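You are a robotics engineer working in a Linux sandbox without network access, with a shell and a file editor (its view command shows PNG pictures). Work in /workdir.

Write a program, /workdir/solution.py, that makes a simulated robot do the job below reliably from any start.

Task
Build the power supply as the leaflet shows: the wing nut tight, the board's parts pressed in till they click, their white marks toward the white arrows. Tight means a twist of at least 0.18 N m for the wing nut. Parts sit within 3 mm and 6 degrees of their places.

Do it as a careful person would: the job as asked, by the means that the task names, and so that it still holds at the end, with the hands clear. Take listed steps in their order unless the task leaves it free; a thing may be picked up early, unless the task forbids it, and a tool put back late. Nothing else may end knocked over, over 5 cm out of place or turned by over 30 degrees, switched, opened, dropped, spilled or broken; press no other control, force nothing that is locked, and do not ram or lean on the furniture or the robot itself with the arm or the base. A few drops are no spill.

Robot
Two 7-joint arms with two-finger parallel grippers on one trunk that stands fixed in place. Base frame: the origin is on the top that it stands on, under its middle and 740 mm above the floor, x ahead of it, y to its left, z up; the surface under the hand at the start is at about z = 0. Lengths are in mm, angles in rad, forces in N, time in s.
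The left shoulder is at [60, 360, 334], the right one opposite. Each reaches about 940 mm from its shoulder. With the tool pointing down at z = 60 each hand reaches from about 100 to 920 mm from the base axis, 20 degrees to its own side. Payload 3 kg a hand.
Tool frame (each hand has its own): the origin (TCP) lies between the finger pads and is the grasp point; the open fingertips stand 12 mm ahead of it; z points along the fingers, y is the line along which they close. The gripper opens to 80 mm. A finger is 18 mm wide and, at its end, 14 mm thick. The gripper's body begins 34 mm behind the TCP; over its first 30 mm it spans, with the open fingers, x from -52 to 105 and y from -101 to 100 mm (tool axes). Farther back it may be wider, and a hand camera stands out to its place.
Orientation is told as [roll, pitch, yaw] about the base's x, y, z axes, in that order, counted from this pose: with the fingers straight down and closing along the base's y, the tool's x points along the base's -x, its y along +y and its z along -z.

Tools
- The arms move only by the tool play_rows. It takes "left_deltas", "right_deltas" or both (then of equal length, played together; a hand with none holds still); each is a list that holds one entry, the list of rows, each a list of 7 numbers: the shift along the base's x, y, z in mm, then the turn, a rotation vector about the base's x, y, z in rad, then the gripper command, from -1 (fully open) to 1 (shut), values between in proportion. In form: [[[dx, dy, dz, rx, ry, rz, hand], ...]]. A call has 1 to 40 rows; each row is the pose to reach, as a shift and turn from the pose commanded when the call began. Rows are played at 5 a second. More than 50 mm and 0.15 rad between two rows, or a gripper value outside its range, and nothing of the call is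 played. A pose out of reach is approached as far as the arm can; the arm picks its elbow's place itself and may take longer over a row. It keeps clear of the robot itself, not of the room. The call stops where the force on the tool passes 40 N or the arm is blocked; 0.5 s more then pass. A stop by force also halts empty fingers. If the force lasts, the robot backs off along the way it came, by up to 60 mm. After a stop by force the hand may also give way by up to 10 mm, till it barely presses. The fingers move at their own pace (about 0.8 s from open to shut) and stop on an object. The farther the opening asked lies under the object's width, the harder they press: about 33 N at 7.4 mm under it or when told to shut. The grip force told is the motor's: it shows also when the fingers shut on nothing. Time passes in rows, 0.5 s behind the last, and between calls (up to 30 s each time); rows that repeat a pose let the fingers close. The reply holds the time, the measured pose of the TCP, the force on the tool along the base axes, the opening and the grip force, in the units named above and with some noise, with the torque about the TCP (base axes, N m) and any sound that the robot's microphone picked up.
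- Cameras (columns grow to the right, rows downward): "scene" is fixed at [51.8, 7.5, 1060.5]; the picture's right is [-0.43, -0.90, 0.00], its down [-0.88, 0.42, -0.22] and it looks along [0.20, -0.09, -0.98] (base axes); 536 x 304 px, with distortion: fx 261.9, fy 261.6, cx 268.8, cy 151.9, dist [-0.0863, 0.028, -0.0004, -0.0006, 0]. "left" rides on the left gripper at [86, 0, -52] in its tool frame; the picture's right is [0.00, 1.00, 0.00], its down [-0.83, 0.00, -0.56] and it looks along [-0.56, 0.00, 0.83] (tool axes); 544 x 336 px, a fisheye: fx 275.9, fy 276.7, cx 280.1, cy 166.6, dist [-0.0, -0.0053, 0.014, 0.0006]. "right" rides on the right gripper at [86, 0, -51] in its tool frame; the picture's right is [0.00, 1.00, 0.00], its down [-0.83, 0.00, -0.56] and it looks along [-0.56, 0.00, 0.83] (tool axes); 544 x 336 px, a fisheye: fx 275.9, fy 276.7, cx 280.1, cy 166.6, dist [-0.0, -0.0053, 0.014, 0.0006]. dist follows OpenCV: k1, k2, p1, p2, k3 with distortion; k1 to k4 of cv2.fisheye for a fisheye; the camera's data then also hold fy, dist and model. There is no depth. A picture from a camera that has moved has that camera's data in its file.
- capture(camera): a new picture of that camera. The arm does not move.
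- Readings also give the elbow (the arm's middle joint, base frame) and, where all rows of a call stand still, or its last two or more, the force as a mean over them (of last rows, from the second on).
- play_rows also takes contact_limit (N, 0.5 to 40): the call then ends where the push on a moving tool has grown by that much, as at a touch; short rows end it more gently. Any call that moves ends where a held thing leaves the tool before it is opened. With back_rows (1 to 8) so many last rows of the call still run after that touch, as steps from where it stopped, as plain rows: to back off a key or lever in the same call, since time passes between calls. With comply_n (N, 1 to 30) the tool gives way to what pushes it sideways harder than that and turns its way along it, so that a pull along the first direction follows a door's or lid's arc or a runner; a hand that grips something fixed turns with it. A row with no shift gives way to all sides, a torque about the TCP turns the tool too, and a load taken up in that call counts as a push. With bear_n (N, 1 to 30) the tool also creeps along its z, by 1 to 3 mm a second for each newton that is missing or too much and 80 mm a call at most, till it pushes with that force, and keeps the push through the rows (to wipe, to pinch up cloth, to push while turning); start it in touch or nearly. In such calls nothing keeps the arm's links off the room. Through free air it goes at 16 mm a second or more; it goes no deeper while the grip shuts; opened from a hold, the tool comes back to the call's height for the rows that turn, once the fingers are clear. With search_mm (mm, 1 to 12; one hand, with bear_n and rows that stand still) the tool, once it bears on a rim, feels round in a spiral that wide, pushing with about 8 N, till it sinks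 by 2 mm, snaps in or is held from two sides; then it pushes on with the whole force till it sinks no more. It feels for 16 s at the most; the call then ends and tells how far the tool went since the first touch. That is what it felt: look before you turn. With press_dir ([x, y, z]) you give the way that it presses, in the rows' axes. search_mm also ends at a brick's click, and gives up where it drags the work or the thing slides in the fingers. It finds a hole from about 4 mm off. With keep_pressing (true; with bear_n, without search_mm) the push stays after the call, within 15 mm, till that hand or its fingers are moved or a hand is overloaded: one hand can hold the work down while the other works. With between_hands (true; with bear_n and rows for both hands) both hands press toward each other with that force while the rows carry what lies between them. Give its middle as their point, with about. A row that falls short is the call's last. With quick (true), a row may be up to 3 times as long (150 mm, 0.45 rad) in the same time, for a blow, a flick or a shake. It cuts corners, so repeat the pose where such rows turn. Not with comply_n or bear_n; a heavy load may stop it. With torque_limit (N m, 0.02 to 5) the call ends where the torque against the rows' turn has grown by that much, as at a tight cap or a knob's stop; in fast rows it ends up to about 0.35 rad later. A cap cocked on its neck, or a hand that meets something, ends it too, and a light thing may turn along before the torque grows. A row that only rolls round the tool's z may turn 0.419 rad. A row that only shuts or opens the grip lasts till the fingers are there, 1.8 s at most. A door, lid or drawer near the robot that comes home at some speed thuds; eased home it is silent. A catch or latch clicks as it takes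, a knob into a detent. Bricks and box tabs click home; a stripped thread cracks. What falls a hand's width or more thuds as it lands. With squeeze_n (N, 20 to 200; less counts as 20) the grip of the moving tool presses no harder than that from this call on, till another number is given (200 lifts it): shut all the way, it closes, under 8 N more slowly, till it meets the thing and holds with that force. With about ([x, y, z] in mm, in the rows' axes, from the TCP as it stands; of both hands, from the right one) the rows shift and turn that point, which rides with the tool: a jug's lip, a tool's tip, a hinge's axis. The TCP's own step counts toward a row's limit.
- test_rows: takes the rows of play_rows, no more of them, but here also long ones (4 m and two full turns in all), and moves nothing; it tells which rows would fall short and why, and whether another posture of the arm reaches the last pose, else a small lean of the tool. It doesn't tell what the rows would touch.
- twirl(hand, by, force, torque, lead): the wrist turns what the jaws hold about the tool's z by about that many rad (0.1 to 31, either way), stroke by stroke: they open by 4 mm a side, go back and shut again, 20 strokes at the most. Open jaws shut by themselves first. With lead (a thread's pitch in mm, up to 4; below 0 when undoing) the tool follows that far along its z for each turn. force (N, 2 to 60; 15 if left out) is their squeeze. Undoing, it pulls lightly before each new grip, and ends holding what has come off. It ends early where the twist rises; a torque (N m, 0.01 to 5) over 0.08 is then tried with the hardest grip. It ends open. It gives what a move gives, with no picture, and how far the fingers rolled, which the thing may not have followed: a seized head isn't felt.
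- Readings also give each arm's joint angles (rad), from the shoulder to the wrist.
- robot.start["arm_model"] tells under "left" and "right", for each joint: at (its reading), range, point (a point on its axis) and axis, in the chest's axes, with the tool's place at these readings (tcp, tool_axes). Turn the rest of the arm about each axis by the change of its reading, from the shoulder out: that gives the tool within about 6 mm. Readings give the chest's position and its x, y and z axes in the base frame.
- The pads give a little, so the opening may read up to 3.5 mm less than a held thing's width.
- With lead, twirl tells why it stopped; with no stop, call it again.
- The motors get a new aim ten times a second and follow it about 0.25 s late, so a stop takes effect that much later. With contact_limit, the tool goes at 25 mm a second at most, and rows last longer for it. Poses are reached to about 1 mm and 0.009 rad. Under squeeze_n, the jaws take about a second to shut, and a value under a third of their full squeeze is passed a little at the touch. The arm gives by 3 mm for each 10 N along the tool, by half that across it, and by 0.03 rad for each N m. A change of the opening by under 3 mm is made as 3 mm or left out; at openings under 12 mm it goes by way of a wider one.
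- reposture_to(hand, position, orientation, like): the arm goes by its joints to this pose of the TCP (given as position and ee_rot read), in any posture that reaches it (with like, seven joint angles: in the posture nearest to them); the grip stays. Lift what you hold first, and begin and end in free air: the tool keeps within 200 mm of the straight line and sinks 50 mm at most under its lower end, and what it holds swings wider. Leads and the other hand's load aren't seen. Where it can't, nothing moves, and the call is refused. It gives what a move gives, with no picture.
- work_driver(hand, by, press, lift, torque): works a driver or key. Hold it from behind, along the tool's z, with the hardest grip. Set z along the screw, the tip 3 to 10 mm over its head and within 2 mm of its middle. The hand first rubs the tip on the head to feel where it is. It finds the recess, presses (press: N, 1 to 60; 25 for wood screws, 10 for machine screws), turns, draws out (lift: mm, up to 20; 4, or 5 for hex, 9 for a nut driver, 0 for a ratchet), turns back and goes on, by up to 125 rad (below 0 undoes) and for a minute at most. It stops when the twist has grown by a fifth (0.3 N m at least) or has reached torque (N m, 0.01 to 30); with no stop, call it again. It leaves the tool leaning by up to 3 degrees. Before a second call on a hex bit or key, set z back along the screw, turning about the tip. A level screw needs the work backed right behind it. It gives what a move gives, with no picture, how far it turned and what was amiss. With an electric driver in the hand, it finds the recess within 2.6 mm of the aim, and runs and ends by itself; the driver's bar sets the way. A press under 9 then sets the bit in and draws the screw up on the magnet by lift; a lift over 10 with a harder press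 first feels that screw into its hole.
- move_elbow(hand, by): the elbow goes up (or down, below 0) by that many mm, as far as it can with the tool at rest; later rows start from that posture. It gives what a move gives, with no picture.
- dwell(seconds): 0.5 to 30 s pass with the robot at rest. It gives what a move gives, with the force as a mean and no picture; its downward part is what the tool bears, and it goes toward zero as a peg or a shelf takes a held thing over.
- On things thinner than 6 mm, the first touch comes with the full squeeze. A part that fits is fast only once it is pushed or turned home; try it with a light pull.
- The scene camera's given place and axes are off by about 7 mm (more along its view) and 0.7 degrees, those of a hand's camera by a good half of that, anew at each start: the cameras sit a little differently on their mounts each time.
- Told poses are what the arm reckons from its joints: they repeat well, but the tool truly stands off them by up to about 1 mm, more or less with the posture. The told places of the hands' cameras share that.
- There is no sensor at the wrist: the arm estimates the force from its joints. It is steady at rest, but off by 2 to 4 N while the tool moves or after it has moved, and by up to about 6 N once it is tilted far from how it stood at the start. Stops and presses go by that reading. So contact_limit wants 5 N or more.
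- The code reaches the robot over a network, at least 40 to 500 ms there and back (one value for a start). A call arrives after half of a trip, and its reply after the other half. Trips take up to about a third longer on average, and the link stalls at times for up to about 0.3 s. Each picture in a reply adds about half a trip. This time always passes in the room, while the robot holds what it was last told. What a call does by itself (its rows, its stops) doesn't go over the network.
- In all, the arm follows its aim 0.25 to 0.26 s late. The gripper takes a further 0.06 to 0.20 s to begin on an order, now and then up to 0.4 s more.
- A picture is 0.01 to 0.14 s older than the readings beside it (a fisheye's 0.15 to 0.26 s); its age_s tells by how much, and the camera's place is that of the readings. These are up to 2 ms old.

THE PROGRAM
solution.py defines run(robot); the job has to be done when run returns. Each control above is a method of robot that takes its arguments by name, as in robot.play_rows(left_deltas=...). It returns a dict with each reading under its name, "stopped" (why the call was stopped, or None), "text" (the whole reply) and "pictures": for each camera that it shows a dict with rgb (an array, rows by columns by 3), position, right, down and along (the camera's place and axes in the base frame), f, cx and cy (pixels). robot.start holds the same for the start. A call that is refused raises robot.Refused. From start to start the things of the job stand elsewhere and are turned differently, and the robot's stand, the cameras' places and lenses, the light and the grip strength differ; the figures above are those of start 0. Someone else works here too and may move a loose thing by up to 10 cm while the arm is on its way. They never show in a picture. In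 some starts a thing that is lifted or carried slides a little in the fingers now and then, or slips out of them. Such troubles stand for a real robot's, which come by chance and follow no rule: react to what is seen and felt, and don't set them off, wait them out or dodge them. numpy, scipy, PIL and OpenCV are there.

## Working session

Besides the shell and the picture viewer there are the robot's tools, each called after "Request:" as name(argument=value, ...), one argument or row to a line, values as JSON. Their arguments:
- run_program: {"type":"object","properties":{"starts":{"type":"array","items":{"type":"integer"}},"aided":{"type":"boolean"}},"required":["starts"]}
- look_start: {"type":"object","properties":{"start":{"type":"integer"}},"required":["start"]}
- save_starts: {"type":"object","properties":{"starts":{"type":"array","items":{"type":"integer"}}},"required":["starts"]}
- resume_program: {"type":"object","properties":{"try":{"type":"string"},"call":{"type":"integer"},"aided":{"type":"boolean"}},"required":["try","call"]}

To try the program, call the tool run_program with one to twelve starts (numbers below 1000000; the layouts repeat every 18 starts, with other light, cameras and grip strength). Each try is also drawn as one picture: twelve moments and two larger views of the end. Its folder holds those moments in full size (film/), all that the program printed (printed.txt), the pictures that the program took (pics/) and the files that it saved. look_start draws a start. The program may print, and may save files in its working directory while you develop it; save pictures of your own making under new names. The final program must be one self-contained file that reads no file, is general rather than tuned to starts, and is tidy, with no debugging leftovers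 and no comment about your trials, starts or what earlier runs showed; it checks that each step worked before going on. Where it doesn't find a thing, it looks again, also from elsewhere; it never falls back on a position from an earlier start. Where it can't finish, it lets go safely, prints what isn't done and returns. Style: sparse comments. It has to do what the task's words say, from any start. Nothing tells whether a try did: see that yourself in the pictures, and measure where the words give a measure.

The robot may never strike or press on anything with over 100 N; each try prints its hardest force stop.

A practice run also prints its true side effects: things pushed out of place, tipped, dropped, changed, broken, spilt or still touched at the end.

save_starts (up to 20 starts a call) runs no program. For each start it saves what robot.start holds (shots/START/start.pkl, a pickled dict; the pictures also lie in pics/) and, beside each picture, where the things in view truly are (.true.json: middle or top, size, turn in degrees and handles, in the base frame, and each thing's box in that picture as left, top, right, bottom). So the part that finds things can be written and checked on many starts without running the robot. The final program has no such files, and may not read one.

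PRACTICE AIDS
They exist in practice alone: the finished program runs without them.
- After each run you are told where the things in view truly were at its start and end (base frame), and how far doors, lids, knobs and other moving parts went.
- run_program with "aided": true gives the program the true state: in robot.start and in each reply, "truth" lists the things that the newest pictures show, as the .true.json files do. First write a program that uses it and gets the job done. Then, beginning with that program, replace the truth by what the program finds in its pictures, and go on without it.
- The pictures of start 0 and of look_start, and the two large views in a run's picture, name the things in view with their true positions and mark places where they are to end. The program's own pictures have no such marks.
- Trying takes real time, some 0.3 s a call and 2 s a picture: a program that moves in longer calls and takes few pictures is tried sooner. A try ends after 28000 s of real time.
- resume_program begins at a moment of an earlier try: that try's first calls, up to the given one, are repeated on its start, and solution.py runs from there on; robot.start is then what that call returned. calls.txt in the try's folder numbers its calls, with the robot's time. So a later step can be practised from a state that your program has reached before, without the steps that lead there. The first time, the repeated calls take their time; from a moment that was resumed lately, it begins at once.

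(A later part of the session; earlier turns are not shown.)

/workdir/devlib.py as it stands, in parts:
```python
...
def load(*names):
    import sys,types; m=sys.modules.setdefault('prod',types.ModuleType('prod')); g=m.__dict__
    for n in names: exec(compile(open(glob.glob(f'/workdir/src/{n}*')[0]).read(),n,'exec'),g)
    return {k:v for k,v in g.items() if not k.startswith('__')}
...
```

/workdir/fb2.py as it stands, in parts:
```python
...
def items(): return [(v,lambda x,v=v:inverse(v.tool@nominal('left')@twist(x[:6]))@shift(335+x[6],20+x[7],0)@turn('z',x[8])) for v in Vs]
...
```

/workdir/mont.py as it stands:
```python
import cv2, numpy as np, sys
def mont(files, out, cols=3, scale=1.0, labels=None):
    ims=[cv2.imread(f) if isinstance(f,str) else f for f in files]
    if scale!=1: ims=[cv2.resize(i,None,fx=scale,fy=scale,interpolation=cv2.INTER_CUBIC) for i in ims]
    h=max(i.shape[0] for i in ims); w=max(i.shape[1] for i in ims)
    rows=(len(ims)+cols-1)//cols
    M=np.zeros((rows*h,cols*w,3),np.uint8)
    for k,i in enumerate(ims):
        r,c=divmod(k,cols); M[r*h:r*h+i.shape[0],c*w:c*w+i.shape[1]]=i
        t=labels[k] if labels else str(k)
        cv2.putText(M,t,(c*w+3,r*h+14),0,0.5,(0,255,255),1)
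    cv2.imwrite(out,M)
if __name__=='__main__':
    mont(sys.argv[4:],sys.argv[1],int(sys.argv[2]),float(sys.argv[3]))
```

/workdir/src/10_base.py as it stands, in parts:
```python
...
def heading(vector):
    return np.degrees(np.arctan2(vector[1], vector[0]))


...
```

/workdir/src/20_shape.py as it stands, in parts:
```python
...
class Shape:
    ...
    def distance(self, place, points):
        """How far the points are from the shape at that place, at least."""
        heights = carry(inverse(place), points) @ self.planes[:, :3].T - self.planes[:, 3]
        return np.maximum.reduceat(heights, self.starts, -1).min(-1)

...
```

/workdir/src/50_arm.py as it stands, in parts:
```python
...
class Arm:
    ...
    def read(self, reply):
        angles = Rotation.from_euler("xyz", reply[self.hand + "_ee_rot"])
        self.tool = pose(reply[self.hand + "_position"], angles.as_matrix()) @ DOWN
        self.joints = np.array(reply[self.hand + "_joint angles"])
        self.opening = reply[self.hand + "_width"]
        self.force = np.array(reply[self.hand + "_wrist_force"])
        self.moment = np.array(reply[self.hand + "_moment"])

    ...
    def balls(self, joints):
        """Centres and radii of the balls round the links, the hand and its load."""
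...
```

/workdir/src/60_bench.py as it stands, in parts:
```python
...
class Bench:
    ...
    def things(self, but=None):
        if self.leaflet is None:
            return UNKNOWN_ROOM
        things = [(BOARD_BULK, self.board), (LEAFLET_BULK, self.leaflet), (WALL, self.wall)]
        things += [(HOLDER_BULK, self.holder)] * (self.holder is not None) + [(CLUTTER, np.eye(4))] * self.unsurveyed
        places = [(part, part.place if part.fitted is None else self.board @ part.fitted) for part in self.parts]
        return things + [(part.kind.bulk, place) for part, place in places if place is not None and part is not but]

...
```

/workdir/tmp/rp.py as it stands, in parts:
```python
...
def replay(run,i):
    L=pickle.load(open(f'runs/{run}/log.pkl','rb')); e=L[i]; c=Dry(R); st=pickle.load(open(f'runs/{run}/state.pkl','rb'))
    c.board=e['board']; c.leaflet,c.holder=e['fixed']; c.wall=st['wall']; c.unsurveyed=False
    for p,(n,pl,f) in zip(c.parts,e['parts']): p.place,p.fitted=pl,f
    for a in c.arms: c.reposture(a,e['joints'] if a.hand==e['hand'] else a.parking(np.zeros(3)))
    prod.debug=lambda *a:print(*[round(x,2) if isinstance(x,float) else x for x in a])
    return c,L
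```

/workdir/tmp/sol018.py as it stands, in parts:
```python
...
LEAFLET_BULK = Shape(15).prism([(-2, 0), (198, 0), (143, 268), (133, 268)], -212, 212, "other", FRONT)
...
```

```bash
cd /workdir && cat src/75_handling.py
```

```text
# ---------------------------------------------------------------- picking up and handing over

class Handling(Looking):
    """Gets parts into the grasps in which they can be fitted."""

    def fetch(self, part):
        """Picks a part up: ready to be fitted if that can be done, else for a handover, else anyhow."""
        nearest = self.inspect(part)
        start = level_yaw(part.place)
        finals = self.finals(part, start)
        lifts = grasps(part.kind, part.place, range(-170, 181, 10), 52, start)
        on_mat = underside(part.kind.shape, part.place) < 4
        for plan, candidates in ((self.plan_fitting, finals), (self.plan_standing if part.name == "nut" else self.plan_handover, lifts),
                                 (self.plan_moving, lifts), (self.plan_moving, makeshifts(part, lifts) if on_mat else [])):
            candidates = [grasp for grasp in candidates if self.off_bases(part.place @ grasp.tool, grasp.width)]
            for arm in (nearest, self.other(nearest)):
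                choice = plan(arm, part, candidates, finals)
                if choice:
                    debug("plan", plan.__name__, arm.hand, choice[0].way, choice[0].tool[:3, 3], choice[0].cost, choice[1])
                    return self.pick(arm, part, *choice)
        if not on_mat or not self.drag(part):
            raise Trouble("no hand gets at it")

    def off_bases(self, tool, opening):
        balls = hand_balls(opening)
        return self.base_room(carry(tool, balls[:, :3]), balls[:, 3]) > 4

    def drag(self, part):
        """Draws a part toward the open, with the fingertips on its top. False if there is no way."""
        things, axis = self.things(part) + FIXTURES, part.place[:3, 1 if part.name == "fuse" else 2]
        rolls = abs(axis[2]) < 0.3 and (part.name == "fuse" or not part.kind.pinches[0].yaws)
        steps = [turn("z", heading(axis) + yaw)[:3, 0] * 50 for yaw in range(0, 360, 180 if rolls else 30)]

        def openness(step):
            outline = carry(shift(*step + 3 * UP) @ part.place, part.kind.bulk.corners)
            room = min(shape.distance(place, outline).min() for shape, place in things)
            return min(room, 30) + min(self.base_room(outline, 0), 90) if room > 3 else -np.inf

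        step = max(steps, key=lambda step: min(openness(step), openness(step / 2) + 30))
        top = shift(*part.place[:2, 3] + 0.26 * rolls * step[:2], carry(part.place, part.kind.bulk.corners)[:, 2].max())
        tools = [top @ turn("z", yaw) @ turn("y", tilt) @ DOWN @ shift(x=9 * np.sign(tilt), z=-12)
                 for tilt in (0, 15, -15, 28, -28, 35, -35) for yaw in range(0, 360, 15)]
        for tool in tools if openness(step) > 0 else []:
            stations = [shift(z=50) @ tool, tool, shift(*step / 2) @ tool, shift(*step) @ tool]
            if all(self.off_bases(each, 0) and hand_room(each, 0, things) > 3 for each in stations):
                for arm in self.by_reach(top[:3, 3]):
                    if self.postures(arm, stations):
                        debug("drag", arm.hand, step, lean(tool @ DOWN), heading(tool[:, 0]))
                        self.jaws(arm, 0)
                        if self.reach(arm, stations):
                            self.move(arm, shift(z=6) @ tool)
                            self.glide(arm, shift(z=-3) @ tool, 1, contact_limit=5)
                            self.play(arm, blend(arm.aim, shift(*step) @ arm.aim, 20), bear_n=6, press_dir=[0, 0, -1])
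                            self.glide(arm, shift(z=50) @ arm.aim, 15)
                            part.place = shift(*step * 0.6) @ part.place
                            return True
        return False

    def plan_fitting(self, arm, part, lifts, finals):
        def fitting_cost(grasp):
            way = self.fitting_way(arm, Load(part, inverse(grasp.tool), grasp.width))
            return way[0] if way else np.inf

        return self.choose(arm, part, [lift for lift in lifts if lean(part.place @ lift.tool @ DOWN) < 35],
                           lambda grasp: 0, fitting_cost)

    def plan_handover(self, arm, part, lifts, finals):
        def square(lift):
            return [final for final in finals if (final.way[1] - lift.way[1]) % 90 == 0]

        def handover_cost(lift):
            way = self.handover_way(arm, Load(part, inverse(lift.tool), lift.width), square(lift))
            return way[0] if way else np.inf

        return self.choose(arm, part, [lift for lift in lifts if abs(lift.tool[2, 1]) < 0.5],
                           lambda lift: min([cost for cost, _ in takeovers(lift, square(lift))], default=np.inf), handover_cost)

    def plan_standing(self, arm, part, lifts, finals):
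        def tipping_cost(lift):
            left = set_on_side(part.kind, lift, -UP)[1]
            return (left / 12) ** 2 if left <= MOST_TIP else np.inf

        return self.choose(arm, part, [lift for lift in lifts if lift.tool[2, 2] < -0.3], tipping_cost)

    def plan_moving(self, arm, part, lifts, finals):
        return self.choose(arm, part, lifts, lambda lift: 0)

    def choose(self, arm, part, candidates, rough_cost, full_cost=lambda grasp: 0):
        """The best grasp that the arm gets into, with its opening and postures. The costs are those of what follows."""
        def postures(grasp):
            tool = part.place @ grasp.tool
            return (self.postures(arm, [tool @ shift(z=-75), tool])
                    or [(cost + 3, joints) for cost, joints in self.postures(arm, [tool @ shift(z=-40), tool])])

        options, reaching = {}, {}
        for grasp in candidates:
            bound = min([option[0] + 1.5 for option in options.values()] + [options.get(grasp.way, [MOST_COST])[0]])
            gaps = [gap(tool, part.place @ grasp.tool) for hand, tool in part.missed if hand == arm.hand]
            cost = grasp.cost + 3 * sum(distance < 15 and angle < 25 for distance, angle in gaps)
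            if cost + reaching.get(grasp.way, 0) < bound:
                cost += rough_cost(grasp)
            way_in = cost + reaching.get(grasp.way, 0) < bound and self.approach(part, grasp)
            if way_in:
                if grasp.way not in reaching:
                    reaching[grasp.way] = min([cost for cost, _ in postures(grasp)], default=np.inf)
                cost += way_in[0] + reaching[grasp.way]
                if cost < bound:
                    options[grasp.way] = (cost, grasp, way_in[1])
        choices = []
        for cost, grasp, opening in sorted(options.values(), key=lambda option: option[0])[:8]:
            ways = postures(grasp)
            following = full_cost(grasp) if ways else np.inf
            debug("choice", arm.hand, grasp.way, cost, following)
            if following < np.inf:
                choices.append((cost + following, grasp, opening, ways))
                if len(choices) == 3 or following < 3:
                    break
        return min(choices, key=lambda choice: choice[0])[1:] if choices else None

    def fitting_way(self, arm, load):
        """The cost, the home and the postures above it for a part that is held so; None if there is no way."""
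        part, grasp, ways = load.part, inverse(load.held), []
        if part.name == "nut" and load.width != part.kind.pinches[0].width:
            return None
        homes = [(self.room_at_home(part, home @ grasp, load.width)[0], home) for home in self.homes(part, load.held)]
        homes = [(crowding(room) + 0.2 * (1 + (home @ grasp)[0, 0]), home) for room, home in homes if room > 0.3]
        for cost, home in sorted(homes, key=lambda option: option[0]):
            stations = [shift(z=part.kind.travel + 50) @ home @ grasp, home @ grasp]
            stations += [home @ turn("z", -yaw) @ grasp for yaw in (100, 200) if part.name == "nut"]
            postures = self.postures(arm, stations)
            if postures:
                ways.append((cost + postures[0][0], home, postures))
                if len(ways) == 3 or postures[0][0] < 1:
                    break
        return min(ways, key=lambda way: way[0], default=None)

    def handover_way(self, giver, load, finals):
        """The cost, the taker's grasp, and the giver's pose and postures for a handover; None if there is no way."""
        ways = []
        for cost, final in takeovers(load.grasp(), finals)[:6]:
            fitting = self.fitting_way(self.other(giver), Load(load.part, inverse(final.tool), final.width))
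            meeting = fitting and self.meeting(giver, load.grasp(), final)
            if meeting:
                ways.append((cost + fitting[0] + meeting[0], final, *meeting[1:]))
                if len(ways) == 2 or fitting[0] + meeting[0] < 3:
                    break
        return min(ways, key=lambda way: way[0], default=None)

    def meeting(self, giver, lift, final):
        """Where the hands can meet: cost, the giver's pose and its postures; None if nowhere."""
        taker, (to_giver, to_taker) = self.other(giver), (-lift.tool[:3, 2], -final.tool[:3, 2])
        between = unit(to_giver - to_taker)
        upward = to_giver + to_taker + 0.2 * lift.tool[:3, 0] * (to_giver @ to_taker < -0.9)
        upward = unit(upward - between * (upward @ between))
        level = pose(axes=np.array([np.cross(between, upward) * giver.side, between * giver.side, upward]))
        found = []
        for x, z, roll, yaw in MEETINGS:
            place = shift(x, 0, z) @ turn("z", yaw) @ turn("y", roll) @ level
            giving = self.postures(giver, [place @ lift.tool @ shift(z=-back) for back in (0, 100)])
            taking = giving and self.postures(taker, [place @ final.tool @ shift(z=-back) for back in (115, 0)], giving[0][1])
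            if taking:
                found.append((giving[0][0] + taking[0][0], place @ lift.tool, giving))
                if found[-1][0] < 2.2 or len(found) == 4:
                    break
        return min(found, key=lambda option: option[0], default=None)

    def close_in(self, arm, part, expected, grasp, hiding, givers_view=None):
        """Moves the open hand onto a part in stages, looking at each, and shuts it. Gives what it then holds."""
        kind, on_mat = part.kind, not givers_view and not self.is_raised(expected[:3, 3])
        views, behind = ([givers_view], []) if givers_view else ([], self.scenery(part) * (not on_mat))
        spread = (2, 2, 2, 0.025, 0.025, 0.025) if givers_view else (1.5, 1.5, 0.4 if on_mat else 1, 0.01, 0.01, 0.03)
        background = "mat" if on_mat else "other"
        for back in (26, 0, None):
            views = hide([self.look(arm)], hiding, behind) + views
            place = refine(views, kind.shape, expected, spread, (7, 4, 2), background)[0]
            tool, share = place @ grasp.tool, refine(views[:1], kind.shape, place, np.divide(spread, 4), (2,), background)[1]
            debug("close_in", back, share, evidence(views[:1], kind, place), degs(inverse(expected) @ place), truly(part, place))
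            if share < 0.33 or evidence(views[:1], kind, place) < -0.7:
                raise Trouble("it has gone")
            if back:
                self.move(arm, tool @ shift(z=-back), 20)
            elif back == 0 and not self.glide(arm, tool, 5, contact_limit=9):
                debug("stopped", said(self), (inverse(arm.tool) @ tool)[:3, 3])
                if gap(arm.tool, tool)[0] > 2.5:
                    raise Trouble("the fingers did not get round it")
                self.glide(arm, arm.tool @ shift(z=-0.8))
        opening, squared = arm.asked, grasp.squared or grasp
        self.jaws(arm, 0)
        astray = untwist(inverse(arm.tool) @ tool)
        debug("grip", arm.opening, grasp.width, degs(twist(astray)), self.reply[arm.hand + "_grip_force"])
        if not max(squared.width - 4.5, 0.4) < arm.opening < squared.width + 2:
            self.jaws(arm, opening)
            raise Trouble("the jaws did not close on it as they should")
        if givers_view:
            debug("marks", degs(inverse(place) @ read_marks(views, kind, place, 40))[3:])
            place = read_marks(views, kind, place, 40)
        return twist(astray * CENTRED) @ inverse(squared.tool) @ grasp.tool @ inverse(tool) @ place

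    def pick(self, arm, part, grasp, opening, postures):
        TAG[0] = "pick " + part.name
        part.missed.append((arm.hand, part.place @ grasp.tool))
        self.jaws(arm, opening)
        if not self.reach(arm, [arm.tool_at(postures[0][1])], postures):
            raise Trouble("the hand does not get above it")
        held = self.close_in(arm, part, part.place, grasp, self.in_the_way(part))
        arm.load, part.place = Load(part, held, (grasp.squared or grasp).width), None
        self.move(arm, shift(z=14) @ arm.aim, 7)
        self.glide(arm, shift(z=25) @ arm.aim @ shift(z=-45))
        part.missed.pop()
        self.check_load(arm)

    def hand_over(self, giver):
        """Passes the part to the other hand, in a grasp in which it can be fitted. False if there is no way."""
        taker, load = self.other(giver), giver.load
        TAG[0] = "handover " + load.part.name
        closing, pointing = inverse(load.held)[:3, 1:3].T
        start = round(heading(closing if abs(closing[2]) < 0.5 else pointing))
        way = self.handover_way(giver, load, self.finals(load.part, start))
        if not way:
            return False
        _, final, giving, postures = way
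        debug("handover", way[0], final.way, final.tool[:3, 3], final.cost, giving[:3, 3])
        self.jaws(taker, final.width + HANDOVER_PLAY)
        if not self.reach(giver, [giving], postures):
            return False
        view = self.check_load(giver)
        place = giver.tool @ load.held
        if hands_apart(load.grasp(), [final])[0] < 1.2:
            raise Trouble("it has slid in the jaws")
        if not self.reach(taker, [place @ final.tool @ shift(z=-back) for back in (115, 0)]):
            raise Trouble("the hands cannot meet")
        self.move(taker, place @ final.tool @ shift(z=-65))
        load.doubtful, load.misfits = True, load.misfits + 1
        held = self.close_in(taker, load.part, place, final, hand_shapes(giver.opening, giver.tool, PAD_SEEN), view)
        debug("forces", giver.force, taker.force)
        giver.load, taker.load = None, Load(load.part, held, final.width)
        self.jaws(giver, load.width + HANDOVER_PLAY)
        self.glide(giver, giver.aim @ shift(z=-30), 10)
        self.glide(giver, giver.aim @ shift(z=-70))
        self.park(giver)
        self.check_load(taker)
        return True

    def lay_down(self, arm):
        """Lays the part on a clear spot of the mat, on the side that points away from the hand; the nut upright."""
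        load, part, grasp = arm.load, arm.load.part, arm.load.grasp()
        TAG[0] = "lay " + part.name
        pointing = grasp.tool[:3, 2]
        sides = np.vstack([np.eye(3), -np.eye(3)] + [unit(pointing * (1, 1, 0))] * (not part.kind.pinches[0].yaws))
        sides = np.array([UP, -UP]) if part.socket == "stud" and part.name != "nut" else sides
        side = sides[np.argmax(sides @ pointing)]
        if part.name == "nut" and pointing[2] < -0.1 and set_on_side(part.kind, grasp, -UP)[1] <= MOST_TIP + 6:
            side = -UP
        resting, opening = set_on_side(part.kind, grasp, side)[0], load.width + 10
        debug("lay", side, set_on_side(part.kind, grasp, side)[1])
        socket = self.board @ shift(*SOCKETS[part.socket], part.kind.seated + 5) @ DOWN
        fitter = arm if self.postures(arm, [socket @ shift(z=-part.kind.travel - 50), socket]) else self.other(arm)
        for spot in self.clear_spots(part, arm, fitter)[:60:2]:
            tools = [shift(*spot) @ turn("z", yaw) @ resting for yaw in range(0, 360, 45)]
            ways = [(self.postures(arm, [shift(z=80) @ tool, tool]), tool) for tool in tools
                    if hand_room(tool, opening, self.things(part) + FIXTURES) > 9]
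            postures, tool = min(ways, key=lambda way: way[0][0][0] if way[0] else np.inf, default=([], None))
            if postures and self.reach(arm, [shift(z=80) @ tool], postures):
                self.glide(arm, shift(z=22) @ tool)
                self.glide(arm, shift(z=0.3) @ tool, 3, contact_limit=7)
                place = arm.tool @ load.held
                rest = Rotation.align_vectors([-UP], [place[:3, :3] @ side])[0].as_matrix() @ place[:3, :3]
                arm.load, part.place = None, set_down(part.kind.shape, place[:2, 3], pose(axes=rest))
                self.jaws(arm, opening)
                self.glide(arm, arm.aim @ shift(z=-75))
                return
        raise Trouble("there is no clear spot to lay it on")


MOST_COST, MOST_TIP = 16, 27
CENTRED = (1, 0, 1, 0, 1, 0)    # the jaws centre and square what they close on
MEETINGS = [(x, z, roll, yaw) for yaw in (0, 30, -30) for x, z in ((330, 170), (390, 260), (260, 230)) for roll in (0, -35, 35)]
```

```bash
cd /workdir && cat src/80_fitting.py src/85_run.py src/15_debug.py
```

```text
# ---------------------------------------------------------------- fitting

class Assembly(Handling):
    """Puts the parts in their places."""

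    def build(self):
        try:
            self.persist(self.survey, lambda: self.first_views)
            for part in self.parts:
                debug("==", part.name, round(time.process_time()), self.reply["time"])
                self.persist(lambda: self.advance(part), lambda: part.fitted is not None)
        except Failure as failure:
            print(f"Stopped: {failure}.")
        self.finish()

    def finish(self):
        """Lays down what is still held, clears the hands and tells what is not done."""
        for _ in range(3):
            with suppress(Trouble):
                self.stand_back()
                for arm in self.arms:
                    if arm.load:
                        self.lay_down(arm)
                    self.park(arm)
                break
        undone = [f"{part.name} ({part.fault or 'not fitted'})" for part in self.parts if part.fitted is None or part.fault]
        print("Not done: " + ", ".join(undone) if undone else "The power supply is built.")

    def persist(self, step, done):
        """Repeats a step until it is done, standing back after each trouble."""
        reason, troubled = "it took too many steps", False
        for _ in range(MOST_STEPS):
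            try:
                if troubled:
                    self.stand_back()
                troubled = False
                step()
            except (Trouble, IndexError, ValueError) as trouble:
                debug("TROUBLE", trouble if isinstance(trouble, Trouble) else traceback.format_exc())
                reason, troubled = trouble, True
            if done():
                return
        raise Failure(reason)

    def advance(self, part):
        """Takes the next step that brings the part nearer to its place."""
        arm = next((arm for arm in self.arms if arm.load), None)
        if arm is None:
            return self.search(part) if part.place is None else self.fetch(part)
        if arm.load.doubtful:
            return self.examine(arm)
        if arm.load.misfits < 2 or part.name == "card":
            way = self.fitting_way(arm, arm.load)
            if way:
                return self.fit(arm, *way[1:])
            if part.name != "nut" and self.hand_over(arm):
                return None
        return self.lay_down(arm)

    def stand_back(self):
        """Draws the hands back from whatever they are near, an empty one first."""
        for arm in sorted(self.arms, key=lambda arm: arm.load is not None):
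            if self.clearance(arm, arm.joints)[0] < 12:
                self.glide(arm, arm.aim @ shift(z=-70), 15)
            if not arm.load:
                self.park(arm)

    def fit(self, arm, home, postures):
        load, part, kind = arm.load, arm.load.part, arm.load.part.kind
        TAG[0] = "fit " + part.name
        in_board = inverse(self.board) @ home

        def goal(height):
            return self.board @ shift(z=height) @ in_board @ inverse(load.held)

        if not self.reach(arm, [goal(kind.travel + 50)], postures):
            load.misfits += 1
            raise Trouble("the hand does not get above its socket")
        try:
            for height in (5, 3):
                self.sight(arm, self.check_load(arm))
                if self.room_at_home(part, goal(0), load.width)[0] < -1:
                    load.misfits += 1
                    raise Trouble("the fingers have no room at its socket")
                self.move(arm, goal(kind.travel + height))
        except Lost:
            if arm.load:
                self.stand_back()
                self.take_stock(self.overview(0))
            raise
        self.clicked = False
        seated = {"nut": self.screw, "seat": self.thread, "toroid": self.thread, "disc": self.thread}.get(part.name, self.press)
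        if not seated(arm, goal):
            self.glide(arm, goal(kind.travel + 30), 10)
            raise Trouble("it did not go home")
        arm.load, part.fitted = None, in_board
        self.jaws(arm, self.room_at_home(part, goal(0), load.width)[1])
        self.glide(arm, shift(z=20) @ arm.aim, 10)
        self.glide(arm, shift(z=50) @ arm.aim)
        if part.name != "nut":
            self.verify(arm, part)

    def height(self, arm):
        """How far the held part is above its place."""
        return (inverse(self.board) @ arm.tool @ arm.load.held)[2, 3] - arm.load.part.kind.seated

    def lower(self, arm, goal, depth):
        """Lowers the part to that height, feeling for the way in if it lands on a rim."""
        travel = arm.load.part.kind.travel
        for _ in range(3):
            self.glide(arm, goal(depth), 2, contact_limit=8)
            debug("touch", self.height(arm), (inverse(goal(0)) @ arm.tool)[:2, 3], arm.force, said(self))
            if self.height(arm) < max(travel - 2.5, 0) and arm.load.part.socket != "stud" or self.height(arm) < depth + 4:
                break
            before = self.height(arm)
            self.play(arm, [arm.aim] * 4, bear_n=12 if arm.load.part.socket == "stud" else 20, search_mm=3, press_dir=[0, 0, -1])
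            debug("search", self.height(arm), (inverse(goal(0)) @ arm.tool)[:2, 3], arm.force, said(self))
            self.relieve(arm)
            if self.height(arm) > before - 1.5 or self.clicked or self.height(arm) < depth + 4:
                break
            self.board = shift(*(arm.tool - goal(0))[:2, 3]) @ self.board

    def relieve(self, arm):
        """Takes back the push that stays in the arm's give after a press."""
        for _ in range(2):
            if arm.force[2] > 7:
                self.play(arm, [shift(z=0.3 * arm.force[2] - 0.5) @ arm.aim] * 3)
                debug("relieve", arm.force)
            arm.aim = arm.tool

    def thread(self, arm, goal):
        self.lower(arm, goal, -1.5)
        return self.height(arm) < 3.5 or self.misfit(arm)

    def press(self, arm, goal):
        load = arm.load
        self.lower(arm, goal, -2)
        for _ in range(2):
            if self.height(arm) < load.part.kind.travel - 1.5 or self.clicked:
                self.play(arm, [arm.aim] * 10, bear_n=30, press_dir=[0, 0, -1])
                debug("press", self.height(arm), (inverse(goal(0)) @ arm.tool)[:2, 3], arm.force, arm.opening, said(self))
                self.relieve(arm)
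            if self.clicked:
                return True
        depth = self.height(arm)
        if not self.glide(arm, shift(z=8) @ arm.aim, 1, contact_limit=10) and depth < 2.5:
            debug("fast", self.height(arm), arm.force)
            self.glide(arm, goal(depth), 1, contact_limit=10)
            return True
        if depth < 2.5 and any(turned[2, 2] < 0 for turned in load.part.kind.alike):
            self.glide(arm, goal(load.part.kind.travel + 30), 5)
            if inverse(load.held)[2, 2] < 0:
                load.held = load.held @ INVERTED
            load.part.tried = True
            raise Trouble("it is the wrong end up")
        return self.misfit(arm)

    def misfit(self, arm):
        arm.load.doubtful, arm.load.misfits = True, arm.load.misfits + 1
        return False

    def screw(self, arm, goal):
        """Sets the nut on the stud and turns it by half turns, gripping it anew for each, until it is tight."""
        load = arm.load
        self.lower(arm, goal, 3)
        if not 3.5 < self.height(arm) < 8.3:
            return self.misfit(arm)
        start, height = arm.aim, self.height(arm)
        hub = pose(carry(self.board, (*SOCKETS["stud"], load.part.kind.seated + 6.5)),
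                   (turn("z", heading(start[:, 0]) - 180) @ DOWN)[:3, :3])
        for stroke in range(MOST_STROKES):
            if self.tighten(arm, start):
                return True
            height = max(height - PITCH / 2, 0)
            start = shift(z=height) @ hub
            self.jaws(arm, 46)
            self.play(arm, [start @ turn("z", angle) for angle in (*np.linspace(180, 0, 9), 0)])
            self.jaws(arm, 0)
            debug("stroke", stroke, height, arm.opening)
            if arm.opening < load.width - 5:
                break
        held, arm.load = arm.opening > load.width - 5, None
        self.jaws(arm, 46)
        self.glide(arm, shift(z=60) @ arm.aim)
        raise Failure("it does not get tight") if held else Lost("it has fallen off the stud")

    def tighten(self, arm, start):
        """Turns the nut by half a turn or until it is tight. The twist reads unsteadily, so a stop is checked."""
        def at(angle):
            return shift(z=-PITCH * angle / 360) @ start @ turn("z", angle)

        angle = 0
        while angle < 175:
            if not self.play(arm, [at(each) for each in (*np.arange(angle + 9, 180, 9), 180)], torque_limit=0.45):
                return False
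            angle, twists = (heading((inverse(start) @ arm.tool)[:, 0]) + 90) % 360 - 90, []
            for _ in range(3):
                angle += 3
                self.play(arm, [at(angle)] * 3)
                twists.append(arm.moment[2])
            debug("twist", angle, twists, arm.opening, said(self))
            if np.mean(twists) > 0.42:
                return True
        return False

    def verify(self, arm, part):
        """Looks whether the part sits in its place; if it does not seem so, from other sides too."""
        views, kind = [self.look(arm)], part.kind
        self.sight(arm, views[0])
        place = self.board @ part.fitted
        for again in (False, True):
            views = self.close_views(part, place)[0] if again else hide(views, self.in_the_way(part))
            found, share = refine(views, kind.shape, place, (1, 1, 2, 0.02, 0.02, 0.03), (6, 4, 2), "other")
            distance, angle = gap(place, read_marks(views, kind, found, MARK_MARGIN))
            debug("fitted", share, distance, angle, degs(inverse(place) @ found), truly(part, place))
            if share > 0.45 and distance < 3 and (angle < 6 or kind.round):
                return
        if share < 0.35 and not self.clicked:
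            part.fitted = None
            raise Lost("it is not in its place")
        part.fault = f"seems {distance:.0f} mm and {angle:.0f} degrees off its place"


MOST_STEPS, MOST_STROKES, PITCH = 24, 34, 0.8


def run(robot):
    Assembly(robot).build()
import pickle, time, traceback
np.set_printoptions(precision=2, suppress=True, linewidth=170)
LOG = []
TAG = [""]
np.set_printoptions(legacy="1.25")
DBG = open("dbg.txt", "w") if __name__ not in ("prod",) else None
def debug(*a):
    print("  .", *[round(float(x), 2) if isinstance(x, (float, np.floating)) else x for x in a], flush=True, file=DBG)
def record(view, picture, cell, shot):
    LOG.append(dict(tag=TAG[0], pic=picture, hand=view.hand, tool=view.tool, mount=view.mount, opening=view.opening, joints=cell.arms[HANDS.index(view.hand)].joints, told=cell.arms[HANDS.index(view.hand)].tool, truth=cell.reply.get("truth"), time=cell.reply["time"], balance=cell.arms[HANDS.index(view.hand)].balance, board=getattr(cell, "board", None), load=[a.load and (a.load.part.name, a.load.held) for a in cell.arms], tools=[(a.tool, a.opening) for a in cell.arms], parts=[(p.name, p.place, p.fitted) for p in cell.parts], fixed=(cell.leaflet, cell.holder)))
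    TRUTH[:] = LOG[-1]["truth"] = shot.get("truth") or []
def save_log():
    pickle.dump(LOG, open("log.pkl", "wb"))
TRUTH = []
def truly(part, place):
    name = {"toroid": "transformer"}.get(part.name, part.name)
    near = [(place[:3, 3] - t["centre"], t.get("yaw"), t.get("tilt")) for t in TRUTH if t["name"].split()[-1] == name]
    return min(near, key=lambda n: np.linalg.norm(n[0])) if near else None
def degs(frame):
    return untwist(frame) * [1, 1, 1, 57.3, 57.3, 57.3]
def said(cell):
    return [l[:150] for l in cell.reply["text"].splitlines() if not l.startswith(("left", "right", "time", "chest", "head", "truth"))][:4]
```

```bash
cd /workdir && grep -l "leant" runs/*/printed.txt runs/*/calls.txt runs/*/dbg.txt 2>/dev/null; grep -n "leant" -B6 -A3 runs/029_start26/dbg.txt | cut -c1-300 | head -80
```

```text
runs/027_start8/dbg.txt
runs/029_start26/dbg.txt
228-  . locate [(1.08, 0.71, 90), (1.04, 0.69, 90), (0.82, 0.6, 90), (0.8, 0.61, 90), (0.95, 0.74, 91), (0.92, 0.72, 91), (0.95, 0.74, 91), (0.93, 0.73, 91), (0.94, 0.73, 91)]
229-  . inspect nut 2 0.71 1.29 [546.4  352.39   6.41] 90.02 (array([ 0.4 , -0.61, -0.59]), 16.0, 90)
230-  . choice left (1, 180, 70) 5.79 0
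231-  . plan plan_standing left (1, 180, 70) [-8.93  0.    5.75] 3.01 47.2
232-  . close_in 26 0.69 1.58 [ 0.12 -0.02  1.02 -0.62 -0.1   0.1 ] (array([ 0.63, -1.6 , -0.71]), 16.0, 90)
233-  . close_in 0 0.67 1.32 [-1.11 -0.04  1.61  0.29  0.1   0.02] (array([ 0.76, -2.17,  0.52]), 16.0, 90)
234:  . stopped ['the left forearm leant on something, up to 45 N', 'hardest press of base, trunk or arm so far: 43 N', 'stops so far: 1', 'stopped in row 6 (left hand): the arm was blocked (forearm on something outside); the commanded pose is now the measured one'] [-0.5   1.46  4.71]
235-  . TROUBLE the fingers did not get round it
236-  . reposture off left None (0.40383145997933195, 0.13347764227276665) [ 0.46  0.   -0.47 -0.    0.    0.01 -0.  ] [-0.34  0.   -0.33  2.01  0.72  1.48  0.92]
237-  . reposture off left None (0.6286001713831281, 0.09676188517412398) [ 0.26 -0.   -0.25  0.   -0.01 -0.01  0.01] [-1.02 -0.04 -0.04  1.6   0.7   1.71  0.44]
238-  . locate [(0.98, 0.64, 90), (0.87, 0.59, 90), (0.75, 0.57, 90), (0.68, 0.51, 90), (0.84, 0.66, 87), (0.84, 0.66, 87), (0.88, 0.7, 86), (0.86, 0.67, 87), (0.9, 0.71, 85)]
239-  . inspect nut 2 0.64 1.3 [546.9  352.61   7.12] 89.78 (array([ 0.9 , -0.39,  0.12]), 16.0, 90)
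240-  . choice left (1, 180, 70) 8.6 0
241-  . plan plan_standing left (1, 180, 70) [-7.99  0.    3.41] 2.11 47.2
242-  . close_in 26 0.65 1.59 [ 0.14 -0.84  1.1  -1.41  0.01  0.15] (array([ 0.35, -1.66, -0.01]), 16.0, 90)
243-  . close_in 0 0.71 1.35 [-0.33 -0.93  1.51 -1.57  0.04  0.33] (array([ 0.35, -2.08,  0.46]), 16.0, 90)
244:  . stopped ['the left forearm leant on something, up to 41 N', 'hardest press of base, trunk or arm so far: 43 N', 'stops so far: 2', 'stopped in row 7 (left hand): the arm was blocked (forearm on something outside); the commanded pose is now the measured one'] [-0.41  2.83  6.54]
245-  . TROUBLE the fingers did not get round it
246-  . locate [(0.95, 0.63, 90), (0.94, 0.63, 90), (0.77, 0.58, 90), (0.8, 0.61, 90), (0.87, 0.69, 85), (0.86, 0.69, 85), (0.87, 0.69, 85), (0.87, 0.7, 84), (0.92, 0.73, 83)]
247-  . inspect nut 2 0.63 1.23 [546.67 352.21   7.1 ] 89.81 (array([ 0.67, -0.79,  0.1 ]), 16.0, 90)
248-  . choice left (1, 180, 70) 11.8 0
249-  . plan plan_standing left (1, 180, 70) [-8.93  0.    5.75] 3.0 47.2
250-  . close_in 26 0.73 1.6 [ 0.01 -0.28 -0.36 -1.28 -0.01  0.11] (array([ 0.31, -0.5 ,  0.1 ]), 16.0, 90)
251-  . close_in 0 0.69 1.38 [ 0.29 -0.47 -0.55 -1.11  0.05  0.3 ] (array([ 0.09, -0.37, -0.18]), 16.0, 90)
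252:  . stopped ['the left forearm leant on something, up to 36 N', 'hardest press of base, trunk or arm so far: 43 N', 'stops so far: 3', 'stopped in row 7 (left hand): the arm was blocked (forearm on something outside); the commanded pose is now the measured one'] [0.34 0.31 0.56]
253-  . close_in None 0.73 1.19 [ 0.01 -0.45 -0.03 -1.45  0.61  0.38] (array([ 0.22, -0.86,  0.1 ]), 16.0, 90)
254-  . grip 32.8 34.2 [ 0.5   0.14  1.86  0.18 -0.43 -0.23] 37.3
255-  . load 32.8 0.87 0.87  [ 0.02  0.34 -0.26] 0.75 [ 0.49  0.37 -0.59] 0.71 (array([ 0.13, -0.53, -0.17]), 16.0, 90)
```

```bash
cd /workdir && grep -n "leant" -B4 -A1 runs/027_start8/dbg.txt | cut -c1-330 | head -30; cat tmp/rp.py; cat devlib.py | head -30; python - <<'E'
import pickle,numpy as np
np.set_printoptions(precision=2,suppress=True,linewidth=170)
L=pickle.load(open('runs/029_start26/log.pkl','rb'))
for i,e in enumerate(L):
    if 'pick nut' in e['tag']: print(i,e['tag'],e['hand'],e['joints'],e['told'][:3,3],e['told'][:3,2])
names={}
for e in L:
    for t in e['truth'] or []:
        names.setdefault(t['name'],t)
for n,t in names.items(): print(n,{k:v for k,v in t.items() if k not in('name','box')})
E
```

```text
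631-  . choice left (1, 180, 70) 8.53 0
632-  . plan plan_standing left (1, 180, 70) [-7.99  0.    3.41] 2.12 47.2
633-  . close_in 28 0.65 1.52 [-0.37  0.58 -0.12 -0.5  -0.13  0.23] (array([0.75, 0.3 , 0.9 ]), 16.0, 90)
634-  . close_in 0 0.66 1.14 [-1.54  0.1   1.81  0.01  0.28 -0.12] (array([ 1.32, -1.42,  2.44]), 16.0, 90)
635:  . stopped ['the left forearm leant on something, up to 25 N', 'stops so far: 2', 'stopped in row 6 (left hand): the arm was blocked; the commanded pose is now the measured one'] [ 0.8  -0.03  8.54]
636-  . TROUBLE nut the fingers did not get round it
exec(open('tmp/dry.py').read().split("verbose=")[0])
def replay(run,i):
    L=pickle.load(open(f'runs/{run}/log.pkl','rb')); e=L[i]; c=Dry(R); st=pickle.load(open(f'runs/{run}/state.pkl','rb'))
    c.board=e['board']; c.leaflet,c.holder=e['fixed']; c.wall=st['wall']; c.unsurveyed=False
    for p,(n,pl,f) in zip(c.parts,e['parts']): p.place,p.fitted=pl,f
    for a in c.arms: c.reposture(a,e['joints'] if a.hand==e['hand'] else a.parking(np.zeros(3)))
    prod.debug=lambda *a:print(*[round(x,2) if isinstance(x,float) else x for x in a])
    return c,L
import pickle, glob, os
from mont import mont
def load(*names):
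    import sys,types; m=sys.modules.setdefault('prod',types.ModuleType('prod')); g=m.__dict__
    for n in names: exec(compile(open(glob.glob(f'/workdir/src/{n}*')[0]).read(),n,'exec'),g)
    return {k:v for k,v in g.items() if not k.startswith('__')}
globals().update(load('10','15','20','25','27','30','32','34','36','38','45','50','55','60'))
NOM=np.array([[0,-.8271,-.5622],[1,0,0],[0,-.5622,.8271]])
def campose(p): return pose(p['position'],Rotation.from_matrix(np.c_[p['right'],p['down'],p['along']]).as_matrix())
def nominal(h): return pose([86,0,-52 if h=='left' else -51],Rotation.from_matrix(NOM).as_matrix())
def mkview(e,corr=np.zeros(6)):
    h=e['hand']; N=nominal(h)
    return View(e['pic'],h,campose(e['pic'])@inverse(N),N@twist(corr),e['last'][h+'_width'])
def overlay(v,shape,place,scale=4,pad=12,box=None,gain=1,bg='mat',draw=True,size=None):
    E=Edges(v,shape,place,1,bg); uv=v.project(carry(place,shape.ends[E.index]))
    allp=v.project(carry(place,shape.corners if box is None else box)).reshape(-1,2)
    x0,y0=np.clip(allp.min(0)-pad,0,[540,330]).astype(int); x1,y1=np.clip(allp.max(0)+pad,[x0+3,y0+3],[544,336]).astype(int)
    if size: scale=size/max(x1-x0,y1-y0)
    im=np.clip(255*(v.rgb[y0:y1,x0:x1,::-1]/255)**(1/gain),0,255).astype(np.uint8)
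    im=cv2.resize(im,None,fx=scale,fy=scale,interpolation=cv2.INTER_CUBIC)
    if draw:
        for a,b in ((uv-[x0,y0]+.5)*scale-.5):
            a,b=a+(b-a)*.25,a+(b-a)*.75
            cv2.line(im,tuple((a*16).astype(int).tolist()),tuple((b*16).astype(int).tolist()),(255,0,255),1,cv2.LINE_AA,4)
    return cv2.rotate(im,cv2.ROTATE_180)
def fitdims(items,build,dims,free,nx,sx,rounds=(5,3,2,2,2),bg='mat',verbose=True,x=None,sd=1.5):
    """items: list of (view, locate(x)); joint fit of dims and x"""
    dims=dict(dims); x=np.zeros(nx) if x is None else x.copy(); d0=np.array([dims[k] for k in free]); sx=np.array(sx,float)
    for reach in rounds:
        sh=build(**dims); mids=sh.ends.mean(1); dm=[]
124 pick nut left [ 1.24  0.71 -1.02  2.29  0.47  0.69  1.7 ] [554.7 322.1  85.6] [-0.09  0.33 -0.94]
125 pick nut left [ 1.12  0.78 -0.9   2.28  0.55  0.6   1.66] [550.3 337.9  39.7] [-0.09  0.33 -0.94]
128 pick nut left [ 1.25  0.72 -1.03  2.29  0.5   0.69  1.67] [553.8 324.4  85.2] [-0.09  0.33 -0.94]
129 pick nut left [ 1.13  0.79 -0.91  2.28  0.57  0.6   1.64] [549.7 339.7  39.5] [-0.09  0.33 -0.94]
132 pick nut left [ 1.26  0.73 -1.04  2.29  0.51  0.7   1.66] [553.8 322.3  86. ] [-0.09  0.33 -0.94]
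133 pick nut left [ 1.15  0.8  -0.92  2.28  0.59  0.61  1.63] [549.9 338.4  40.6] [-0.09  0.33 -0.94]
134 pick nut left [ 1.09  0.84 -0.86  2.27  0.62  0.56  1.61] [547.9 346.4  18.1] [-0.09  0.33 -0.94]
135 pick nut left [ 1.28  0.7  -1.08  2.3   0.48  0.72  1.68] [552.  331.9  99.4] [-0.09  0.33 -0.94]
138 pick nut right [ 1.23  0.9  -0.31  1.38  0.31  0.88  1.64] [460.5 259.9  89. ] [ 0.01  0.02 -1.  ]
139 pick nut right [ 1.2   1.   -0.28  1.33  0.32  0.83  1.6 ] [461.5 261.2  39. ] [ 0.01  0.02 -1.  ]
140 pick nut right [ 1.19  1.06 -0.27  1.29  0.33  0.81  1.62] [461.9 262.4  13.5] [ 0.01  0.02 -1.  ]
141 pick nut right [ 1.22  0.89 -0.29  1.36  0.29  0.9   1.63] [461.5 261.1  97.9] [ 0.01  0.02 -1.  ]
transformer seat {'centre': [105.0, 240.0, 8.0], 'size': [58.0, 58.0, 16.0], 'yaw': 71.0, 'tilt': 0, 'foot_top_z': [0.0, 16.0]}
toroid transformer {'centre': [356.0, 388.0, 14.0], 'size': [58.0, 58.0, 28.0], 'yaw': 101.0, 'tilt': 0, 'foot_top_z': [0.0, 28.0]}
clamp disc {'centre': [523.0, 229.0, 8.0], 'size': [50.0, 50.0, 15.0], 'yaw': 156.0, 'tilt': 0, 'foot_top_z': [0.0, 15.0]}
wing nut {'centre': [546.0, 353.0, 7.0], 'size': [34.0, 14.0, 17.0], 'yaw': 16.0, 'tilt': 90, 'foot_top_z': [0.0, 14.0]}
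can capacitor {'centre': [73.0, -196.0, 13.0], 'size': [25.0, 25.0, 47.0], 'yaw': 125.0, 'tilt': 90, 'foot_top_z': [0.0, 25.0]}
regulator card {'centre': [257.0, -267.0, 35.0], 'size': [44.0, 6.0, 42.0], 'yaw': -90.0, 'tilt': 2, 'foot_top_z': [14.0, 56.0]}
heat sink {'centre': [367.0, -266.0, 11.0], 'size': [30.0, 21.0, 30.0], 'yaw': -99.0, 'tilt': 90, 'foot_top_z': [0.0, 21.0]}
cartridge fuse {'centre': [306.0, -314.0, 5.0], 'size': [38.0, 10.0, 10.0], 'yaw': -61.0, 'tilt': 0, 'foot_top_z': [0.0, 10.0]}
plug-in relay {'centre': [269.0, -424.0, 19.0], 'size': [28.0, 28.0, 36.0], 'yaw': -78.0, 'tilt': 108, 'foot_top_z': [0.0, 38.0]}
pointer knob {'centre': [529.0, -375.0, 10.0], 'size': [24.0, 24.0, 20.0], 'yaw': 44.0, 'tilt': 0, 'foot_top_z': [0.0, 20.0]}
terminal plug {'centre': [174.0, -142.0, 8.0], 'size': [24.0, 15.0, 26.0], 'yaw': -157.0, 'tilt': 90, 'foot_top_z': [0.0, 15.0]}
power supply leaflet {'centre': [559.0, -47.0, 133.0], 'size': [420.0, 193.0, 265.0], 'yaw': -84.0, 'tilt': 0, 'foot_top_z': [0.0, 265.0]}
power supply chassis {'centre': [285.0, 20.0, 30.0], 'size': [320.0, 150.0, 59.0], 'yaw': -90.0, 'tilt': 0, 'foot_top_z': [0.0, 59.0]}
parts holder {'centre': [260.0, -295.0, 11.0], 'size': [230.0, 52.0, 22.0], 'yaw': -90.0, 'tilt': 0, 'foot_top_z': [0.0, 22.0]}
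```

```bash
cd /workdir && cat > tmp/ln.py <<'E'
exec(open('tmp/rp.py').read())
c,L=replay('029_start26',134)
a=c.arms[0]
for q in (L[134]['joints'],L[133]['joints']):
    C,r=a.balls(q); C=C[0]
    print('wall',c.wall[0,3],'leaflet',c.leaflet[:3,3],heading(c.leaflet[:,0]))
    for k in range(7,len(r)):
        ds=[(s.distance(p,C[k:k+1])[0]-r[k],i) for i,(s,p) in enumerate(c.things())]
        print(k,C[k],r[k],'zgap',round(C[k,2]-r[k]),min(ds))
    break
print(LEAFLET_BULK.corners.min(0),LEAFLET_BULK.corners.max(0))
E
python tmp/ln.py; grep -n "LEAFLET" src/2*.py src/38*.py; ls runs/029_start26 runs/029_start26/film
```

```text
wall 680.3409262324137 leaflet [459. -57.   0.] 6.000000000000001
7 [ 96.1  323.45 378.15] 64.0 zgap 314 (255.9833290088058, 0)
8 [100.11 283.58 411.6 ] 60.0 zgap 352 (293.3743527821641, 0)
9 [117.4  250.68 445.05] 60.0 zgap 385 (326.7642471938479, 0)
10 [136.43 214.47 481.81] 60.0 zgap 422 (363.4669666523484, 0)
11 [193.64 193.44 501.82] 66.0 zgap 436 (370.2849371430993, 1)
12 [240.59 149.84 504.92] 60.0 zgap 445 (340.0486964149488, 1)
13 [261.1  194.97 538.72] 58.0 zgap 481 (334.82610435467456, 1)
14 [220.88 103.38 472.4 ] 58.0 zgap 414 (349.2601119157679, 1)
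15 [291.56 134.84 467.43] 66.0 zgap 401 (273.30653050021704, 1)
16 [352.   143.72 445.55] 60.0 zgap 386 (214.95678158103516, 1)
17 [376.48 165.63 401.44] 60.0 zgap 341 (171.32621219575293, 1)
18 [398.53 198.54 361.45] 56.0 zgap 305 (134.6721960831826, 1)
19 [397.85 261.69 361.26] 37.0 zgap 324 (148.29602550239082, 1)
20 [413.22 288.63 333.29] 38.0 zgap 295 (118.54556762974914, 1)
21 [429.82 310.06 303.27] 39.0 zgap 264 (117.09834097726241, 1)
22 [445.41 324.   275.2 ] 43.0 zgap 232 (125.33048036274698, 1)
23 [462.34 339.13 244.73] 47.0 zgap 198 (134.61108883841598, 1)
24 [480.79 258.48 214.74] 57.0 zgap 158 (42.47418698385445, 1)
25 [524.41 265.62 221.57] 54.0 zgap 168 (48.01800549777511, 1)
26 [565.03 283.67 197.39] 48.0 zgap 149 (67.30751649053889, 2)
27 [570.47 263.84 253.76] 47.0 zgap 207 (48.429109858591914, 1)
28 [559.45 304.05 139.1 ] 50.0 zgap 89 (70.88813766862631, 2)
29 [633.63 351.48  65.63] 27.0 zgap 39 (19.710002709002197, 2)
30 [636.44 341.23  94.76] 27.0 zgap 68 (16.903344579362397, 2)
31 [606.57 344.28  65.71] 27.0 zgap 39 (30.377685800535154, 7)
32 [609.38 334.03  94.83] 27.0 zgap 68 (43.962190462595686, 2)
33 [579.51 337.08  65.78] 27.0 zgap 39 (30.301946061778168, 7)
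34 [582.32 326.83  94.9 ] 27.0 zgap 68 (58.376140335135986, 7)
35 [552.45 329.88  65.86] 27.0 zgap 39 (24.895874815295606, 7)
36 [555.26 319.64  94.98] 27.0 zgap 68 (53.982892722463276, 7)
37 [525.4  322.69  65.93] 27.0 zgap 39 (30.150466584264123, 7)
38 [528.2  312.44  95.05] 27.0 zgap 68 (58.098552447572615, 7)
39 [498.34 315.49  66.01] 27.0 zgap 39 (30.074726845507136, 7)
40 [501.14 305.24  95.13] 27.0 zgap 68 (59.1617447526765, 7)
41 [471.28 308.29  66.08] 27.0 zgap 39 (40.63562378595289, 7)
42 [474.08 298.04  95.2 ] 27.0 zgap 68 (59.086005013919575, 7)
43 [544.61 359.6   86.65] 29.0 zgap 58 (43.79060612812165, 7)
44 [566.21 278.2   66.57] 18.0 zgap 49 (41.99855425512261, 7)
45 [573.63 249.97  35.69] 21.0 zgap 15 (60.31053460283613, 1)
46 [558.7  307.07 130.68] 52.0 zgap 79 (64.63794693124937, 7)
47 [592.94 359.81  15.  ] 15.0 zgap 0 (14.795460716174563, 7)
48 [604.68 354.77  36.58] 18.0 zgap 19 (22.157040956626403, 7)
49 [502.19 335.67  15.25] 15.0 zgap 0 (15.3044942095236, 7)
50 [494.61 325.49  36.89] 18.0 zgap 19 (22.424430779099396, 7)
[  -2. -212.   -0.] [198. 212. 268.]
src/25_models.py:70:LEAFLET_BULK = Shape(15).prism([(-2, 0), (198, 0), (143, 268), (133, 268)], -212, 212, "other", FRONT)
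src/25_models.py:71:LEAFLET_SHADE = Shape(1e3).prism([(-6, 0), (260, 0), (143, 280), (120, 280)], -232, 232, "other", FRONT)
runs/029_start26:
calls.txt
dbg.txt
film
film.png
log.pkl
pics
printed.txt
solution.py
state.pkl

runs/029_start26/film:
00_0s.png
01_55s.png
02_123s.png
03_200s.png
04_364s.png
05_629s.png
06_872s.png
07_1227s.png
08_1512s.png
09_1861s.png
10_2176s.png
11_2635s.png
```

```bash
cd /workdir && grep -H "plan plan_standing" -A5 runs/02[79]_start*/dbg.txt | grep -E "plan_standing|stopped|grip" | cut -c1-190; python - <<'E'
import pickle
L=pickle.load(open('runs/029_start26/log.pkl','rb'))
print([(i,L[i]['time']) for i in (124,125,128,129,132,133,134,135)])
E
grep -n -i "forearm" runs/029_start26/calls.txt runs/029_start26/printed.txt | head
```

```text
runs/027_start0/dbg.txt:  . plan plan_standing right (1, 180, 70) [-8.93  0.    5.75] 3.01 47.2
runs/027_start0/dbg.txt-  . grip 32.9 34.2 [ 0.59 -0.09 -0.96 -0.16 -0.21 -0.08] 33.2
runs/027_start11/dbg.txt:  . plan plan_standing left (1, 180, 60) [-9.96  0.    4.25] 3.01 47.2
runs/027_start11/dbg.txt-  . grip 32.8 34.2 [ 1.68  0.25 -1.52  0.4  -0.8   0.56] 39.0
runs/027_start2/dbg.txt:  . plan plan_standing right (1, 180, 70) [-7.99  0.   11.41] 3.69 47.2
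runs/027_start2/dbg.txt-  . grip 32.8 34.2 [-0.09 -0.63 -0.98 -0.4  -0.04  0.18] 42.3
runs/027_start2/dbg.txt:  . plan plan_standing left (1, 180, 70) [-9.87  0.    2.09] 2.78 47.2
runs/027_start2/dbg.txt-  . grip 32.5 34.2 [ 0.15 -0.1   0.3   0.92 -0.14  3.05] 42.0
runs/027_start3/dbg.txt:  . plan plan_standing left (1, 180, 70) [-8.93  0.    5.75] 3.01 47.2
runs/027_start3/dbg.txt-  . grip 32.5 34.2 [ 0.96  0.04 -1.17  0.11 -0.49 -0.31] 42.9
runs/027_start5/dbg.txt:  . plan plan_standing left (1, 180, 70) [-7.99  0.    3.41] 2.12 47.2
runs/027_start5/dbg.txt-  . grip 33.1 34.2 [ 1.32 -0.06 -1.1  -0.44 -0.83 -0.28] 44.2
runs/027_start8/dbg.txt:  . plan plan_standing left (1, 180, 70) [-7.99  0.    3.41] 2.12 47.2
runs/027_start8/dbg.txt-  . astray stopped in row 4 (left hand): the arm was blocked; the commanded pose is now the measured one 19.64 0.27 [ 1.28  0.89 -1.06  2.27  0.73  0.72  1.55]
runs/027_start8/dbg.txt:  . plan plan_standing left (1, 180, 70) [-7.99  0.    3.41] 2.12 47.2
runs/027_start8/dbg.txt-  . stopped ['the left forearm leant on something, up to 25 N', 'stops so far: 2', 'stopped in row 6 (left hand): the arm was blocked; the commanded pose is now the m
runs/027_start8/dbg.txt:  . plan plan_standing left (1, 180, 70) [-7.99  0.    3.41] 2.12 47.2
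runs/027_start8/dbg.txt-  . grip 33.0 34.2 [ 1.77  0.23 -1.26 -0.02 -0.33  0.11] 41.2
runs/027_start8/dbg.txt:  . plan plan_standing right (1, 180, 70) [-8.93  0.    5.75] 3.01 47.2
runs/027_start8/dbg.txt-  . grip 32.3 34.2 [-0.32  0.31 -0.49 -1.09  0.31 -1.81] 40.4
runs/029_start19/dbg.txt:  . plan plan_standing left (1, 169, 70) [-8.76  1.7   5.75] 3.01 47.2
runs/029_start19/dbg.txt-  . grip 32.7 34.2 [ 0.97  0.45 -0.62 -0.15  0.03 -0.03] 32.1
runs/029_start26/dbg.txt:  . plan plan_standing left (1, 180, 70) [-8.93  0.    5.75] 3.01 47.2
runs/029_start26/dbg.txt-  . stopped ['the left forearm leant on something, up to 45 N', 'hardest press of base, trunk or arm so far: 43 N', 'stops so far: 1', 'stopped in row 6 (left hand):
runs/029_start26/dbg.txt:  . plan plan_standing left (1, 180, 70) [-7.99  0.    3.41] 2.11 47.2
runs/029_start26/dbg.txt-  . stopped ['the left forearm leant on something, up to 41 N', 'hardest press of base, trunk or arm so far: 43 N', 'stops so far: 2', 'stopped in row 7 (left hand):
runs/029_start26/dbg.txt:  . plan plan_standing left (1, 180, 70) [-8.93  0.    5.75] 3.0 47.2
runs/029_start26/dbg.txt-  . stopped ['the left forearm leant on something, up to 36 N', 'hardest press of base, trunk or arm so far: 43 N', 'stops so far: 3', 'stopped in row 7 (left hand):
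runs/029_start26/dbg.txt-  . grip 32.8 34.2 [ 0.5   0.14  1.86  0.18 -0.43 -0.23] 37.3
runs/029_start27/dbg.txt:  . plan plan_standing left (1, -11, 70) [ 8.76 -1.7   5.75] 3.01 47.2
runs/029_start27/dbg.txt-  . grip 32.5 34.2 [-0.43  0.33 -0.2  -0.37 -0.24 -0.6 ] 43.6
runs/029_start32/dbg.txt:  . plan plan_standing left (1, 11, -60) [-8.93 -1.74  7.75] 3.68 47.2
runs/029_start32/dbg.txt-  . grip 32.6 34.2 [-0.2  -0.31  0.08 -0.46  0.64  0.51] 34.4
[(124, 1205.6), (125, 1207.2), (128, 1240.4), (129, 1242.0), (132, 1272.9), (133, 1274.5), (134, 1277.7), (135, 1282.3)]
```

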